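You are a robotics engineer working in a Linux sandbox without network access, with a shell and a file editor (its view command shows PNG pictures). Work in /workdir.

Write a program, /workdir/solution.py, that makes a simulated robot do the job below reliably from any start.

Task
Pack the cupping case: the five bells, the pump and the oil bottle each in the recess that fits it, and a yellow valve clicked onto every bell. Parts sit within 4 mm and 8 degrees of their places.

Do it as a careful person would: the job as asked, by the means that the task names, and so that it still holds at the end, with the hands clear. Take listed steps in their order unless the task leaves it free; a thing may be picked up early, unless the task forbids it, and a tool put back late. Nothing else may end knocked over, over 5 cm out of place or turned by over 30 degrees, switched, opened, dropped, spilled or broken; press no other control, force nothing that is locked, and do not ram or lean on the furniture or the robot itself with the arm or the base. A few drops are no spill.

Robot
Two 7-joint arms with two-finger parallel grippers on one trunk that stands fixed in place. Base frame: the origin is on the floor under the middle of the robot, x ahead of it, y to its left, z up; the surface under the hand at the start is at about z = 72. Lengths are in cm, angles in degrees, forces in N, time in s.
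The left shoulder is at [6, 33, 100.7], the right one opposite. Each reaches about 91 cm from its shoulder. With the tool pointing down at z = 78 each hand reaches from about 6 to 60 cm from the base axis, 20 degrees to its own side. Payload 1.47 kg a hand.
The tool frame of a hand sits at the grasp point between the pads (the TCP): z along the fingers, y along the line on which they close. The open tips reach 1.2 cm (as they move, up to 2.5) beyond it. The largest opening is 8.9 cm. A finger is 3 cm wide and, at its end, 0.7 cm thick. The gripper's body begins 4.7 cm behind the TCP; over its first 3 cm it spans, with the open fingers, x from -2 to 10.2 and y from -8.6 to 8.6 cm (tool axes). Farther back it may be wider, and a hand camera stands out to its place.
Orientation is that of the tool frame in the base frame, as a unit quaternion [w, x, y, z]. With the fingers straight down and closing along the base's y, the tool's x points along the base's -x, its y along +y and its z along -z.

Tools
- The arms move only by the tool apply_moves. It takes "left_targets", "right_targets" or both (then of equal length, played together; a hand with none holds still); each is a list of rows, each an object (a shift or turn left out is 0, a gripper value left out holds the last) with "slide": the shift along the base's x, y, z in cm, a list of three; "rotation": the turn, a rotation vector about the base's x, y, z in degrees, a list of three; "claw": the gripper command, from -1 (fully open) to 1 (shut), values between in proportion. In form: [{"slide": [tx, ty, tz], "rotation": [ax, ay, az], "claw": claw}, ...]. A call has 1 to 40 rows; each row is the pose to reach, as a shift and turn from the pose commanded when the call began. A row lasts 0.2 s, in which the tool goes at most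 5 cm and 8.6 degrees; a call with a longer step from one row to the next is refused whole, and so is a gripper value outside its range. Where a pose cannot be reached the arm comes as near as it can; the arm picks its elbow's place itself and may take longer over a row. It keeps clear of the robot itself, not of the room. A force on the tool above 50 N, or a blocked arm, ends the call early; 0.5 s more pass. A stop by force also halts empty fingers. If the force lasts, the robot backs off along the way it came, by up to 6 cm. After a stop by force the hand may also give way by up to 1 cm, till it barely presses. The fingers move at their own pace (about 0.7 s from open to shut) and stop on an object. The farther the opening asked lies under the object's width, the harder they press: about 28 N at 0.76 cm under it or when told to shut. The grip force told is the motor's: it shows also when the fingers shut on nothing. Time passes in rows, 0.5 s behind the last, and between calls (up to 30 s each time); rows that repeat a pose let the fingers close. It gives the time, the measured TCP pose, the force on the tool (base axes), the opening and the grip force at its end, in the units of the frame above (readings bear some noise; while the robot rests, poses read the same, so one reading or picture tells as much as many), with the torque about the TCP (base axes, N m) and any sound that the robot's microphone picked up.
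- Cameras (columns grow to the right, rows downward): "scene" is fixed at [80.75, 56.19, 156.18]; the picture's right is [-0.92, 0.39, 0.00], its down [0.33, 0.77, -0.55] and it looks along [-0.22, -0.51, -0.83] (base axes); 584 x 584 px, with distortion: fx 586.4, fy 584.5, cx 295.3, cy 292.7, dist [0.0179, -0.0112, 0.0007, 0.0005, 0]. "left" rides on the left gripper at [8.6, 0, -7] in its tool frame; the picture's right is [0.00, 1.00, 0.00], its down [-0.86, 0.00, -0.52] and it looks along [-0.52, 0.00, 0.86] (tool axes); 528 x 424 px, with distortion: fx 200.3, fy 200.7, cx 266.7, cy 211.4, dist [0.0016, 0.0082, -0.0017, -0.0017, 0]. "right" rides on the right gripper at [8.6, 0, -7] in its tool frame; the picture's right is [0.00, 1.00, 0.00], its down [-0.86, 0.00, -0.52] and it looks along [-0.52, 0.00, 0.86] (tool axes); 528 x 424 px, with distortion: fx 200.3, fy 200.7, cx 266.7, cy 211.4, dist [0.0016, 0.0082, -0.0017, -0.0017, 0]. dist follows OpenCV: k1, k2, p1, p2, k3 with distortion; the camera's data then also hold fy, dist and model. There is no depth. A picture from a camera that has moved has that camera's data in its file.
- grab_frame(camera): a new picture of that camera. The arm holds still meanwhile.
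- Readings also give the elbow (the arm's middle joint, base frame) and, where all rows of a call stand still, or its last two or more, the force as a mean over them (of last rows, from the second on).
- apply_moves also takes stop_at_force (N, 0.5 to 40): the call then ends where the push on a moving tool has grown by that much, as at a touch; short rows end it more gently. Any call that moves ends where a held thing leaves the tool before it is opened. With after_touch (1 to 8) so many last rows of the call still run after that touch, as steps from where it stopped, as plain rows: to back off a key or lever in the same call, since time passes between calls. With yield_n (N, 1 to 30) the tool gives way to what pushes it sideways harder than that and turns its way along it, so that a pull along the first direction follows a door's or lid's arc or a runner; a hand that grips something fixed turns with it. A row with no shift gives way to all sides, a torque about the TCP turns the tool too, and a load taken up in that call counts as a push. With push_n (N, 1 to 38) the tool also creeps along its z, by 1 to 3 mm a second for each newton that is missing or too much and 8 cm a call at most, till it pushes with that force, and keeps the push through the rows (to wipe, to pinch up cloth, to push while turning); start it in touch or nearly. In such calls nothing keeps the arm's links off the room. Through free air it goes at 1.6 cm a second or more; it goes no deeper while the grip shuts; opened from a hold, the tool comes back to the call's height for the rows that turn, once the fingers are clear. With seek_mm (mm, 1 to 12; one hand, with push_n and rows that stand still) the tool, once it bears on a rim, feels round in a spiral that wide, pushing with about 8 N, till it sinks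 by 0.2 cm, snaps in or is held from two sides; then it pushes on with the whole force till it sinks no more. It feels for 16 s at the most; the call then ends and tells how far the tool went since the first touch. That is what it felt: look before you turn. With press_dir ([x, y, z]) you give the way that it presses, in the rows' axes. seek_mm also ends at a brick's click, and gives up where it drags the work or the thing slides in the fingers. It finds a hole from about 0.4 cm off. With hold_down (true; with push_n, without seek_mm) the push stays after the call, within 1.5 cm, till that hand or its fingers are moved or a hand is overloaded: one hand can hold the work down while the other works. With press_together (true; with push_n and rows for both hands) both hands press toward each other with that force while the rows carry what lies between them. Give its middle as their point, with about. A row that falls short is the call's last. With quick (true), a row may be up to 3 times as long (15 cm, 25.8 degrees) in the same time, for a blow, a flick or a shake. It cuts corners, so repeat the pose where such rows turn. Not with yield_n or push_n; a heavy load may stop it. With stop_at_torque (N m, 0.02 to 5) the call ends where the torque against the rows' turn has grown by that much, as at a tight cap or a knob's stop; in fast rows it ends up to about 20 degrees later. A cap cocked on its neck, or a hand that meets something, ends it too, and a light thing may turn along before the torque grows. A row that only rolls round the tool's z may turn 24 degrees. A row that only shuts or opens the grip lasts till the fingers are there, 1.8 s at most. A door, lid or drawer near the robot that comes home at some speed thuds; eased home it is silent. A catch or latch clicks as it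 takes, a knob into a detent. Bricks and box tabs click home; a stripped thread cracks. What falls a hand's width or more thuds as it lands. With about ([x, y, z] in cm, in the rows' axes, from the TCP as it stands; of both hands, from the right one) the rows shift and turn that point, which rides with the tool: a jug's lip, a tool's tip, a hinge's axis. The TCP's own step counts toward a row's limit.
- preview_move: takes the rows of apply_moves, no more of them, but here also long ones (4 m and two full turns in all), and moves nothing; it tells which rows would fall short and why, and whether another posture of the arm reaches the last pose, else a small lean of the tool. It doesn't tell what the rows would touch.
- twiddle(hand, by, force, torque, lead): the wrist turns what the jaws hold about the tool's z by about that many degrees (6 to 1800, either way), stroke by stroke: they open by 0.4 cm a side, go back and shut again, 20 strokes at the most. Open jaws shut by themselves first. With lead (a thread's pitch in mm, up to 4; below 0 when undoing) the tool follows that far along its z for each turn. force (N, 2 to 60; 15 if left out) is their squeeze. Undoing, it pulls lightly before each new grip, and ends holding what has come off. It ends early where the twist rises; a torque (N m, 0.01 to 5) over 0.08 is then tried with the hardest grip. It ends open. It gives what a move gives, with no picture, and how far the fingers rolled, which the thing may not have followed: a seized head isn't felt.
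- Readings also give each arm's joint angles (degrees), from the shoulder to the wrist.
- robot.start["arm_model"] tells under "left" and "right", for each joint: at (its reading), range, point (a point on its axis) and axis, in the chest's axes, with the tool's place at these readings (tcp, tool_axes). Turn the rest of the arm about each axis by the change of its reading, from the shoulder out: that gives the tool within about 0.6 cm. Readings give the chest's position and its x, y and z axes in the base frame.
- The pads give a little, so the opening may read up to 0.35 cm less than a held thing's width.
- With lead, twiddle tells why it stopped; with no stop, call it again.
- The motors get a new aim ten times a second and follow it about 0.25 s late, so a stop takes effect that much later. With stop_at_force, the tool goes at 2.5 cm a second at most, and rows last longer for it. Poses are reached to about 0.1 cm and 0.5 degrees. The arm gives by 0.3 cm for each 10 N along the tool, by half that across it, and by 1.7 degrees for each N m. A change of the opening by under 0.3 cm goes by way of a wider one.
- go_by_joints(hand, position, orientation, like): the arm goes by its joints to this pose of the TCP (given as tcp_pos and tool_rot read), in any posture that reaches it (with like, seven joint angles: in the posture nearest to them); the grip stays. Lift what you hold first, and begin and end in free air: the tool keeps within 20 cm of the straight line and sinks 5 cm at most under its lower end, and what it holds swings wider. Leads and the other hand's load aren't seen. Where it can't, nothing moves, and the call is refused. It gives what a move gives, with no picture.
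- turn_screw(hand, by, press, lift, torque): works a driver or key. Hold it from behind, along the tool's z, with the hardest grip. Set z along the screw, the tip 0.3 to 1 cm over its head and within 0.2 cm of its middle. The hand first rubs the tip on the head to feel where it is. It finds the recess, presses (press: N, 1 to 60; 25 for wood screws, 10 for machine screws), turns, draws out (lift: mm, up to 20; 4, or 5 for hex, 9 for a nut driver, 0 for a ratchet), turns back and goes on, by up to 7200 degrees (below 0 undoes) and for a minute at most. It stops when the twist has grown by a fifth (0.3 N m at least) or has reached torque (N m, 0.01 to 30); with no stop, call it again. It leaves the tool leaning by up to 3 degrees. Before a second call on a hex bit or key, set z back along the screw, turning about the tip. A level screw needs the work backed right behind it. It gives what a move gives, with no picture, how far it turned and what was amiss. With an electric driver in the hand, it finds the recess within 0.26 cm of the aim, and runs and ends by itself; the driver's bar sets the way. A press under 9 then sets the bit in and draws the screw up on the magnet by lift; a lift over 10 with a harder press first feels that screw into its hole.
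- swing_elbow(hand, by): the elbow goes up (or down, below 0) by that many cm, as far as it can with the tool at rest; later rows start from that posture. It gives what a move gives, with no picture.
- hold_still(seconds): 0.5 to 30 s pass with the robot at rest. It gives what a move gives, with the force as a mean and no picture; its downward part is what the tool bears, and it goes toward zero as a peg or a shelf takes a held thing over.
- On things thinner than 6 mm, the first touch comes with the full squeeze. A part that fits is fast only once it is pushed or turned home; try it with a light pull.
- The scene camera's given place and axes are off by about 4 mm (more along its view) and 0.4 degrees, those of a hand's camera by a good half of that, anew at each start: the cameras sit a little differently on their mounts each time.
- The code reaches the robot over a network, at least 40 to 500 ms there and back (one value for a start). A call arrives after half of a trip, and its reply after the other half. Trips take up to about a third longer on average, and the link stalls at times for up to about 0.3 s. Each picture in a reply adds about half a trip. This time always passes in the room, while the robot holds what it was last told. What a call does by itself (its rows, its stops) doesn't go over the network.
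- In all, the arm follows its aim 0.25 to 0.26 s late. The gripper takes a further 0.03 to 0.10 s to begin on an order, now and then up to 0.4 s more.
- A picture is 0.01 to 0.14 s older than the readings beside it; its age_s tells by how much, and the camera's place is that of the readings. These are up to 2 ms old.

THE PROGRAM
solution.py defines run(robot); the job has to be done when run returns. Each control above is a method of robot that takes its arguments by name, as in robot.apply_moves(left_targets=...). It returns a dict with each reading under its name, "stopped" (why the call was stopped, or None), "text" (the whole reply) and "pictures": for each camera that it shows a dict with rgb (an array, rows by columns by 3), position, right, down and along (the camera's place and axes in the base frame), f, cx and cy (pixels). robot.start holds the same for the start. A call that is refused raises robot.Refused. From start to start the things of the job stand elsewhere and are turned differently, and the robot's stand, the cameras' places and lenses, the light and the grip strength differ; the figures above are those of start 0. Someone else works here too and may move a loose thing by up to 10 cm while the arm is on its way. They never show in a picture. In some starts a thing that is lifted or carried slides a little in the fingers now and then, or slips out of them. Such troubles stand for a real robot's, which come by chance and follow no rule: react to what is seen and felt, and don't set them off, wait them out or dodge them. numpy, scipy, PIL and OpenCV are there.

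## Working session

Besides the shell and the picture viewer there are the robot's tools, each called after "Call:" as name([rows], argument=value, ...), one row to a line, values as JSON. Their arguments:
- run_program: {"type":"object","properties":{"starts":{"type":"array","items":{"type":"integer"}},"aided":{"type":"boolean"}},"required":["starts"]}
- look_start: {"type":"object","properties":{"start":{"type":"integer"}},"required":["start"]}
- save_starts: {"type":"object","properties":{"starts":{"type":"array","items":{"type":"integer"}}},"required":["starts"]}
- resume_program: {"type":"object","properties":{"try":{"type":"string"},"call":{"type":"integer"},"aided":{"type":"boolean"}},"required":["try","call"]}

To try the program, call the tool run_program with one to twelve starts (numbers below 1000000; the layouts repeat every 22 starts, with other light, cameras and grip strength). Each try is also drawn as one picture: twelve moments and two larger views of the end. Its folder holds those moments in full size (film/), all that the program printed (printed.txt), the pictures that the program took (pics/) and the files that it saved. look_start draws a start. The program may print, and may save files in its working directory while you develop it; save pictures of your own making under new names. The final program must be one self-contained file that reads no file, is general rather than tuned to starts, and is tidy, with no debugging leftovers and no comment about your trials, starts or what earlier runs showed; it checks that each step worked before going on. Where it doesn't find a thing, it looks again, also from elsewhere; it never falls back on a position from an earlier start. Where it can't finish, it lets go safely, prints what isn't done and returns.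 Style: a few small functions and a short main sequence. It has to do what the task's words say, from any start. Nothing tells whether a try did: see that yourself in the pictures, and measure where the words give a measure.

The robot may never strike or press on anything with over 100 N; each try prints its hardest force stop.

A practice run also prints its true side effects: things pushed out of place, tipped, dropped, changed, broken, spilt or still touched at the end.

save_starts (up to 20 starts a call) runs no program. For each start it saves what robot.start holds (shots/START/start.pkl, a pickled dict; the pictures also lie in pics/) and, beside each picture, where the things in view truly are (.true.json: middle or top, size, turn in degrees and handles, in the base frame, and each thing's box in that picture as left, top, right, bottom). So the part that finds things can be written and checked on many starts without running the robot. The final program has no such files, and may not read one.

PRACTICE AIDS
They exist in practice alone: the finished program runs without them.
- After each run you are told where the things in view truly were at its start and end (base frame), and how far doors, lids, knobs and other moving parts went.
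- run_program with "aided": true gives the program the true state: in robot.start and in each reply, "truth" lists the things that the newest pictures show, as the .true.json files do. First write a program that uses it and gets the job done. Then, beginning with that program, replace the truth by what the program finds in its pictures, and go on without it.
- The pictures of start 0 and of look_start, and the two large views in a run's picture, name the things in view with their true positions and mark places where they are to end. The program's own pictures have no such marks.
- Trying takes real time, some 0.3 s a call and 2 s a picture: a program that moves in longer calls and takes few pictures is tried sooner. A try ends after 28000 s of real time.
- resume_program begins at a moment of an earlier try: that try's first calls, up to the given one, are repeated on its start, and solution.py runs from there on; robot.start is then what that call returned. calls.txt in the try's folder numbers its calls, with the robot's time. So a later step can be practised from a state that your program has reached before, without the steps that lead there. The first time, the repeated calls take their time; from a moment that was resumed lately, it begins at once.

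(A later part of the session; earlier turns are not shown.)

Call:
run_program(starts=[8,30,7,29,36], aided=true)

```text
start 8: the program ran to its end; ended at 530 s after 245 calls; force stops 0; side effects: none; picture: runs/014_start8/film.png
truly, at the start (base frame, cm): largest cupping bell middle [78.3, -13.8, 76.1], turned -101.0 degrees; large cupping bell middle [55.8, 33.0, 76.1], turned 83.0 degrees; medium cupping bell middle [89.0, 29.9, 75.2], turned -90.0 degrees; small cupping bell middle [52.8, -19.3, 76.1], turned 23.0 degrees; smallest cupping bell middle [48.0, -6.2, 76.1], turned -16.0 degrees; cupping pump middle [44.1, 19.0, 73.9], turned -9.0 degrees; mugwort oil bottle middle [76.6, 32.0, 76.1], turned -36.0 degrees; cupping valve middle [46.8, 26.2, 74.1], turned -13.0 degrees; cupping valve middle [69.8, -12.6, 74.1], turned -95.0 degrees; cupping valve middle [61.4, 23.8, 74.1], turned -61.0 degrees; cupping valve middle [54.3, -9.8, 74.1], turned -95.0 degrees; cupping valve middle [46.8, -18.3, 74.1], turned 114.0 degrees; yellow t-shirt middle [59.6, 50.4, 75.0]; cupping work board middle [63.5, 6.0, 72.4], turned -90.0 degrees; cupping case middle [67.5, 6.0, 74.2], turned -90.0 degrees
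truly, at the end (base frame, cm): largest cupping bell middle [71.7, 15.0, 77.3], turned -120.0 degrees; large cupping bell middle [72.3, 5.5, 77.3], turned 19.0 degrees; medium cupping bell middle [72.3, -3.5, 77.3], turned -126.0 degrees; small cupping bell middle [64.6, 16.0, 77.3], turned 53.0 degrees; smallest cupping bell middle [65.4, 9.0, 77.3], turned -17.0 degrees; cupping pump middle [44.1, 19.0, 73.9], turned -9.0 degrees; mugwort oil bottle middle [76.6, 32.0, 76.1], turned -36.0 degrees; cupping valve middle [46.8, 26.2, 74.1], turned -13.0 degrees; cupping valve middle [69.8, -12.6, 74.1], turned -95.0 degrees; cupping valve middle [61.4, 23.8, 74.1], turned -61.0 degrees; cupping valve middle [74.9, -1.7, 76.7], turned -88.0 degrees; cupping valve middle [71.6, 15.0, 80.7], turned 145.0 degrees; green t-shirt middle [58.9, -36.0, 74.6]; yellow t-shirt middle [59.6, 50.4, 75.0]
truly, parts that move: spare pegs drawer slides from 0 (shut) to 90 (open) mm: 0 at the start, 0 to 0 on the way, 0 at the end; rubber bands drawer slides from 0 (shut) to 90 (open) mm: 0 at the start, 0 to 0 on the way, 0 at the end; odds and ends drawer slides from 0 (shut) to 90 (open) mm: 0 at the start, 0 to 0 on the way, 0 at the end; flat batteries drawer slides from 0 (shut) to 90 (open) mm: 0 at the start, 0 to 0 on the way, 0 at the end
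Looking again: the valve is not in its place.
Not done: valve onto the 5.1 cm bell; valve onto the 4.4 cm bell; valve onto the 3.7 cm bell; valve onto the 3.0 cm bell
pictures 54 calls 245 robot 530 s real 769 s

start 30: the program ran to its end; ended at 441 s after 251 calls; force stops 0; side effects: none; picture: runs/014_start30/film.png
truly, at the start (base frame, cm): largest cupping bell middle [78.3, -13.8, 76.1], turned -101.0 degrees; large cupping bell middle [55.8, 33.0, 76.1], turned 83.0 degrees; medium cupping bell middle [89.0, 29.9, 75.2], turned -90.0 degrees; small cupping bell middle [52.8, -19.3, 76.1], turned 23.0 degrees; smallest cupping bell middle [48.0, -6.2, 76.1], turned -16.0 degrees; cupping pump middle [44.1, 19.0, 73.9], turned -9.0 degrees; mugwort oil bottle middle [76.6, 32.0, 76.1], turned -35.0 degrees; cupping valve middle [46.8, 26.2, 74.1], turned -13.0 degrees; cupping valve middle [69.8, -12.6, 74.1], turned -95.0 degrees; cupping valve middle [61.4, 23.8, 74.1], turned -61.0 degrees; cupping valve middle [54.3, -9.8, 74.1], turned -95.0 degrees; cupping valve middle [46.8, -18.3, 74.1], turned 114.0 degrees; green t-shirt middle [58.9, -36.0, 74.6]; cupping work board middle [63.5, 6.0, 72.4], turned -90.0 degrees; cupping case middle [67.5, 6.0, 74.2], turned -90.0 degrees
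truly, at the end (base frame, cm): largest cupping bell middle [71.9, 15.0, 77.3], turned -118.0 degrees; large cupping bell middle [72.3, 5.7, 77.3], turned 24.0 degrees; medium cupping bell middle [72.4, -3.5, 77.3], turned -123.0 degrees; small cupping bell middle [64.5, 16.0, 77.3], turned 54.0 degrees; smallest cupping bell middle [65.4, 9.1, 77.3], turned -17.0 degrees; cupping pump middle [44.1, 19.0, 73.9], turned -9.0 degrees; mugwort oil bottle middle [76.6, 32.0, 76.1], turned -35.0 degrees; cupping valve middle [71.9, 15.0, 80.7], turned -43.0 degrees; cupping valve middle [69.8, -12.6, 74.1], turned -95.0 degrees; cupping valve middle [61.4, 23.8, 74.1], turned -61.0 degrees; cupping valve middle [74.7, -1.2, 76.7], turned -112.0 degrees; cupping valve middle [46.8, -18.3, 74.1], turned 114.0 degrees; green t-shirt middle [58.9, -36.0, 74.6]; yellow t-shirt middle [59.6, 50.4, 75.0]
truly, parts that move: flat batteries drawer slides from 0 (shut) to 90 (open) mm: 0 at the start, 0 to 0 on the way, 0 at the end; spare pegs drawer slides from 0 (shut) to 90 (open) mm: 0 at the start, 0 to 0 on the way, 0 at the end; rubber bands drawer slides from 0 (shut) to 90 (open) mm: 0 at the start, 0 to 0 on the way, 0 at the end; odds and ends drawer slides from 0 (shut) to 90 (open) mm: 0 at the start, 0 to 0 on the way, 0 at the end
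Looking again: the valve is not in its place.
Not done: valve onto the 5.1 cm bell; valve onto the 4.4 cm bell; valve onto the 3.7 cm bell; valve onto the 3.0 cm bell
pictures 58 calls 251 robot 441 s real 691 s

start 7: the program ran to its end; ended at 590 s after 334 calls; force stops 0; side effects: none; picture: runs/014_start7/film.png
truly, at the start (base frame, cm): largest cupping bell middle [43.2, -14.0, 75.6], turned 4.0 degrees; large cupping bell middle [49.7, 30.5, 76.1], turned 175.0 degrees; medium cupping bell middle [56.8, 31.0, 76.1], turned 163.0 degrees; small cupping bell middle [50.5, -5.6, 76.1], turned -97.0 degrees; smallest cupping bell middle [70.8, -13.9, 76.1], turned 9.0 degrees; cupping pump middle [38.4, 4.3, 73.2], turned -12.0 degrees; mugwort oil bottle middle [79.3, 34.3, 76.1], turned 5.0 degrees; cupping valve middle [70.1, 26.9, 74.1], turned 21.0 degrees; cupping valve middle [70.8, -18.7, 74.1], turned -29.0 degrees; cupping valve middle [42.0, -3.0, 73.2], turned 155.0 degrees; cupping valve middle [47.2, 22.9, 74.1], turned 72.0 degrees; cupping valve middle [53.9, 1.5, 74.1], turned -32.0 degrees; cupping work board middle [63.5, 6.0, 72.4], turned -90.0 degrees; cupping case middle [67.5, 6.0, 74.2], turned -90.0 degrees; green t-shirt middle [58.9, -36.0, 74.6]; yellow t-shirt middle [59.6, 50.4, 75.0]
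truly, at the end (base frame, cm): largest cupping bell middle [71.8, 15.0, 77.3], turned 11.0 degrees; large cupping bell middle [72.5, 5.5, 77.3], turned 131.0 degrees; medium cupping bell middle [72.5, -3.6, 77.3], turned 124.0 degrees; small cupping bell middle [64.6, 16.0, 77.3], turned -85.0 degrees; smallest cupping bell middle [65.4, 9.0, 77.3], turned 9.0 degrees; cupping pump middle [38.4, 4.3, 73.2], turned -12.0 degrees; mugwort oil bottle middle [79.3, 34.3, 76.1], turned 5.0 degrees; cupping valve middle [72.5, -3.6, 80.7], turned -9.0 degrees; cupping valve middle [65.4, 9.0, 80.6], turned -15.0 degrees; cupping valve middle [71.9, 15.0, 80.7], turned -176.0 degrees; cupping valve middle [64.6, 16.0, 80.6], turned 37.0 degrees; cupping valve middle [72.5, 5.5, 80.7], turned -57.0 degrees; green t-shirt middle [58.9, -36.0, 74.6]; yellow t-shirt middle [59.6, 50.4, 75.0]
truly, parts that move: flat batteries drawer slides from 0 (shut) to 90 (open) mm: 0 at the start, 0 to 0 on the way, 0 at the end; spare pegs drawer slides from 0 (shut) to 90 (open) mm: 0 at the start, 0 to 0 on the way, 0 at the end; rubber bands drawer slides from 0 (shut) to 90 (open) mm: 0 at the start, 0 to 0 on the way, 0 at the end; odds and ends drawer slides from 0 (shut) to 90 (open) mm: 0 at the start, 0 to 0 on the way, 0 at the end
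The case is packed.
pictures 80 calls 334 robot 590 s real 974 s

start 29: the program ran to its end; ended at 582 s after 357 calls; force stops 0; side effects: none; picture: runs/014_start29/film.png
truly, at the start (base frame, cm): largest cupping bell middle [43.2, -14.0, 75.6], turned 4.0 degrees; large cupping bell middle [49.7, 30.5, 76.1], turned 175.0 degrees; medium cupping bell middle [56.8, 31.0, 76.1], turned 163.0 degrees; small cupping bell middle [50.5, -5.6, 76.1], turned -97.0 degrees; smallest cupping bell middle [70.8, -13.9, 76.1], turned 9.0 degrees; cupping pump middle [38.4, 4.3, 73.2], turned -12.0 degrees; mugwort oil bottle middle [79.3, 34.3, 76.1], turned 5.0 degrees; cupping valve middle [70.1, 26.9, 74.1], turned 21.0 degrees; cupping valve middle [70.8, -18.7, 74.1], turned -29.0 degrees; cupping valve middle [42.0, -3.0, 73.2], turned 155.0 degrees; cupping valve middle [47.2, 22.9, 74.1], turned 72.0 degrees; cupping valve middle [53.9, 1.5, 74.1], turned -32.0 degrees; green t-shirt middle [58.9, -36.0, 74.6]; cupping work board middle [63.5, 6.0, 72.4], turned -90.0 degrees; yellow t-shirt middle [59.6, 50.4, 75.0]; cupping case middle [67.5, 6.0, 74.2], turned -90.0 degrees
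truly, at the end (base frame, cm): largest cupping bell middle [71.8, 15.0, 77.3], turned 5.0 degrees; large cupping bell middle [72.4, 5.6, 77.3], turned 131.0 degrees; medium cupping bell middle [72.5, -3.5, 77.3], turned 120.0 degrees; small cupping bell middle [64.6, 15.9, 77.3], turned -60.0 degrees; smallest cupping bell middle [65.4, 8.9, 77.3], turned -2.0 degrees; cupping pump middle [38.4, 4.3, 73.2], turned -12.0 degrees; mugwort oil bottle middle [79.3, 34.3, 76.1], turned 5.0 degrees; cupping valve middle [64.6, 15.9, 80.6], turned 8.0 degrees; cupping valve middle [71.8, 15.0, 80.7], turned 0.0 degrees; cupping valve middle [72.5, -3.5, 80.7], turned 149.0 degrees; cupping valve middle [72.6, 5.5, 80.9], turned 56.0 degrees; cupping valve middle [65.4, 8.9, 80.6], turned -34.0 degrees; green t-shirt middle [58.9, -36.0, 74.6]; yellow t-shirt middle [59.6, 50.4, 75.0]
truly, parts that move: flat batteries drawer slides from 0 (shut) to 90 (open) mm: 0 at the start, 0 to 0 on the way, 0 at the end; spare pegs drawer slides from 0 (shut) to 90 (open) mm: 0 at the start, 0 to 0 on the way, 0 at the end; rubber bands drawer slides from 0 (shut) to 90 (open) mm: 0 at the start, 0 to 0 on the way, 0 at the end; odds and ends drawer slides from 0 (shut) to 90 (open) mm: 0 at the start, 0 to 0 on the way, 0 at the end
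The case is packed.
pictures 85 calls 357 robot 582 s real 965 s

start 36: the program ran to its end; ended at 464 s after 196 calls; force stops 0; side effects: none; picture: runs/014_start36/film.png
truly, at the start (base frame, cm): largest cupping bell middle [84.0, -20.1, 75.2], turned -102.0 degrees; large cupping bell middle [70.4, 26.6, 76.1], turned 168.0 degrees; medium cupping bell middle [53.8, 26.2, 76.1], turned 90.0 degrees; small cupping bell middle [49.0, -18.0, 76.1], turned -14.0 degrees; smallest cupping bell middle [58.4, -16.6, 76.1], turned 149.0 degrees; cupping pump middle [49.8, 10.5, 74.1], turned -88.0 degrees; mugwort oil bottle middle [73.2, 39.2, 73.3], turned 76.0 degrees; cupping valve middle [65.8, -17.3, 74.1], turned 139.0 degrees; cupping valve middle [36.0, 12.2, 73.2], turned 133.0 degrees; cupping valve middle [72.9, -16.1, 74.1], turned -88.0 degrees; cupping valve middle [51.9, 21.6, 74.1], turned -180.0 degrees; cupping valve middle [40.5, 24.1, 73.2], turned 33.0 degrees; cupping work board middle [63.5, 6.0, 72.4], turned -90.0 degrees; cupping case middle [67.5, 6.0, 74.2], turned -90.0 degrees
truly, at the end (base frame, cm): largest cupping bell middle [71.7, 15.0, 77.3], turned -49.0 degrees; large cupping bell middle [72.3, 5.4, 77.3], turned 138.0 degrees; medium cupping bell middle [72.4, -3.5, 77.3], turned 48.0 degrees; small cupping bell middle [64.6, 16.0, 77.3], turned 23.0 degrees; smallest cupping bell middle [65.4, 9.0, 77.3], turned 166.0 degrees; cupping pump middle [49.8, 10.5, 74.1], turned -88.0 degrees; mugwort oil bottle middle [73.2, 39.2, 73.3], turned 76.0 degrees; cupping valve middle [65.8, -17.3, 74.1], turned 139.0 degrees; cupping valve middle [36.0, 12.2, 73.2], turned 133.0 degrees; cupping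 valve middle [63.3, -13.8, 74.1], turned -120.0 degrees; cupping valve middle [51.9, 21.6, 74.1], turned -180.0 degrees; cupping valve middle [40.5, 24.1, 73.2], turned 33.0 degrees; green t-shirt middle [58.9, -36.0, 74.6]; yellow t-shirt middle [59.6, 50.4, 75.0]
truly, parts that move: flat batteries drawer slides from 0 (shut) to 90 (open) mm: 0 at the start, 0 to 0 on the way, 0 at the end; spare pegs drawer slides from 0 (shut) to 90 (open) mm: 0 at the start, 0 to 0 on the way, 0 at the end; rubber bands drawer slides from 0 (shut) to 90 (open) mm: 0 at the start, 0 to 0 on the way, 0 at the end; odds and ends drawer slides from 0 (shut) to 90 (open) mm: 0 at the start, 0 to 0 on the way, 0 at the end
Looking again: the fingers did not close on the valve.
Not done: valve onto the 5.8 cm bell; valve onto the 5.1 cm bell; valve onto the 4.4 cm bell; valve onto the 3.7 cm bell; valve onto the 3.0 cm bell
pictures 41 calls 196 robot 464 s real 622 s
```

```bash
cd /workdir; grep EXP runs/014*/log.txt; ls runs | tail -20; cat dev/exp_tilt.py
```

```text
runs/014_start29/log.txt:EXP D 12 above t12 z82.2 | h0.49 t12 z81.2 | 15 t3 z80.7* | open t2 z80.7 | again t2 z80.7 | open t1 z80.7
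runs/014_start29/log.txt:EXP D -12 above t12 z82.1 | h0.53 t15 z81.3 | 15 t20 z80.9* | open t17 z80.9 | again t16 z80.9 | open t14 z80.8
runs/014_start29/log.txt:EXP D 12 above t12 z82.1 | h0.54 t12 z81.2 | 15 t2 z80.7* | open t1 z80.6 | again t2 z80.7 | open t1 z80.6
runs/014_start29/log.txt:EXP D -12 above t12 z82.2 | h0.52 t12 z81.3 | 15 t11 z80.8* | open t7 z80.7 | again t5 z80.7 | open t2 z80.6
runs/014_start29/log.txt:EXP D 12 above t12 z82.1 | h0.55 t12 z81.3 | 15 t1 z80.6* | open t0 z80.6 | again t2 z80.6 | open t1 z80.6
runs/014_start30/log.txt:EXP B 12 above t12 z82.1 | h0.52 t12 z81.2 | loose t12 z81.2 | regrip t12 z81.2 | 15 t1 z80.7* | open t1 z80.7
runs/014_start30/log.txt:EXP B -12 above t6 z82.8 | h1.07 t7 z81.8 | loose t69 z80.7 | regrip t52 z80.8 | 15 t52 z80.8 | open t4 z76.8
runs/014_start7/log.txt:EXP C 12 above t12 z82.1 | h0.58 t12 z81.2 | 15 t7 z80.8* | 28 t1 z80.7 | open t1 z80.7
runs/014_start7/log.txt:EXP C -12 above t12 z82.2 | h0.52 t12 z81.3 | 15 t12 z80.9* | 28 t2 z80.7 | open t1 z80.7
runs/014_start7/log.txt:EXP C 12 above t12 z82.2 | h0.49 t12 z81.3 | 15 t9 z80.8* | 28 t1 z80.7 | open t0 z80.6
runs/014_start7/log.txt:EXP C -12 above t12 z82.1 | h0.52 t12 z81.3 | 15 t12 z80.8* | 28 t10 z80.8 | open t0 z80.6
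runs/014_start7/log.txt:EXP C 12 above t12 z82.1 | h0.53 t12 z81.2 | 15 t3 z80.6* | 28 t11 z80.7 | open t1 z80.6
runs/014_start8/log.txt:EXP A 12 above t12 z82.2 | h0.52 t12 z81.3 | 15 t1 z80.7* | open t1 z80.7
runs/014_start8/log.txt:EXP A -12 above t7 z82.7 | h1.12 t8 z81.8 | 15 t2 z81.7 | open t46 z80.9
011_start19
011_start2
011_start5
011_start6
012_start10
012_start11
012_start13
012_start14
012_start16
012_start18
012_start20
012_start21
012_start7
012_start8
013_start11
014_start29
014_start30
014_start36
014_start7
014_start8
import os,numpy as np
def patch(M,log,S):
    start=int(os.getcwd().split('start')[-1].split('/')[0]); way={8:'A',30:'B',7:'C',29:'D',14:'E',36:'F'}[start]
    M.JOBS[:]=[j for j in M.JOBS if j.kind not in (M.PUMP,M.BOTTLE)]; M.ROUNDS=1
    M.Table.stranded=lambda s:[]
    plain=M.insert; count=[0]
    def insert(arm,kind,place):
        if kind is not M.VALVE: return plain(arm,kind,place)
        seat=S['seat']; tilt=(12,-12,12,-12,12)[count[0]]; count[0]+=1; notes=[]
        def tell(w):
            arm.photograph(); t=min([t for t in S['truth'] if 'valve' in t['name']],key=lambda t:np.linalg.norm(t['centre']-seat))
            notes.append('%s t%s z%.1f%s'%(w,t['tilt'],t['centre'][2],'*'*('snap' in arm.reading['text'])))
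        piv=seat-0.25*M.UP; place=M.pose(piv)@M.pose(axes=M.turn(place[:3,1],tilt))@M.pose(-piv)@place
        place=M.pose(M.turn(place[:3,1],tilt)@M.UP*[1,1,0]*1.0)@place
        height=lambda: arm.tool[2,3]-place[2,3]
        arm.creep(M.raised(place,1.4),.09); tell('above'); arm.creep(M.raised(place,.8),.12)
        M.press(arm,3,height()); tell('h%.2f'%height())
        if way in 'BE':
            arm.grip(2.5); tell('loose'); arm.grip(.7); tell('regrip')
        if way=='F':
            arm.grip(1.65); tell('soft %.0fN'%arm.reading[arm.hand+'_finger_force'])
        M.press(arm,15,max(height(),.2)); tell('15')
        if way=='C': M.press(arm,28,.2); tell('28')
        arm.grip(2.9); tell('open')
        if way=='D':
            arm.grip(.7); M.press(arm,15,.1); tell('again'); arm.grip(2.9); tell('open')
        log('EXP',way,tilt,*notes,sep=' | ') if 0 else log('EXP',way,tilt,' | '.join(notes))
    M.insert=insert; bring=M.bring
    def b(move,table,kind,held):
        r=bring(move,table,kind,held)
        if move.job: S['seat']=table.goal(move.job)[:3,3]
        return r
    M.bring=b
```

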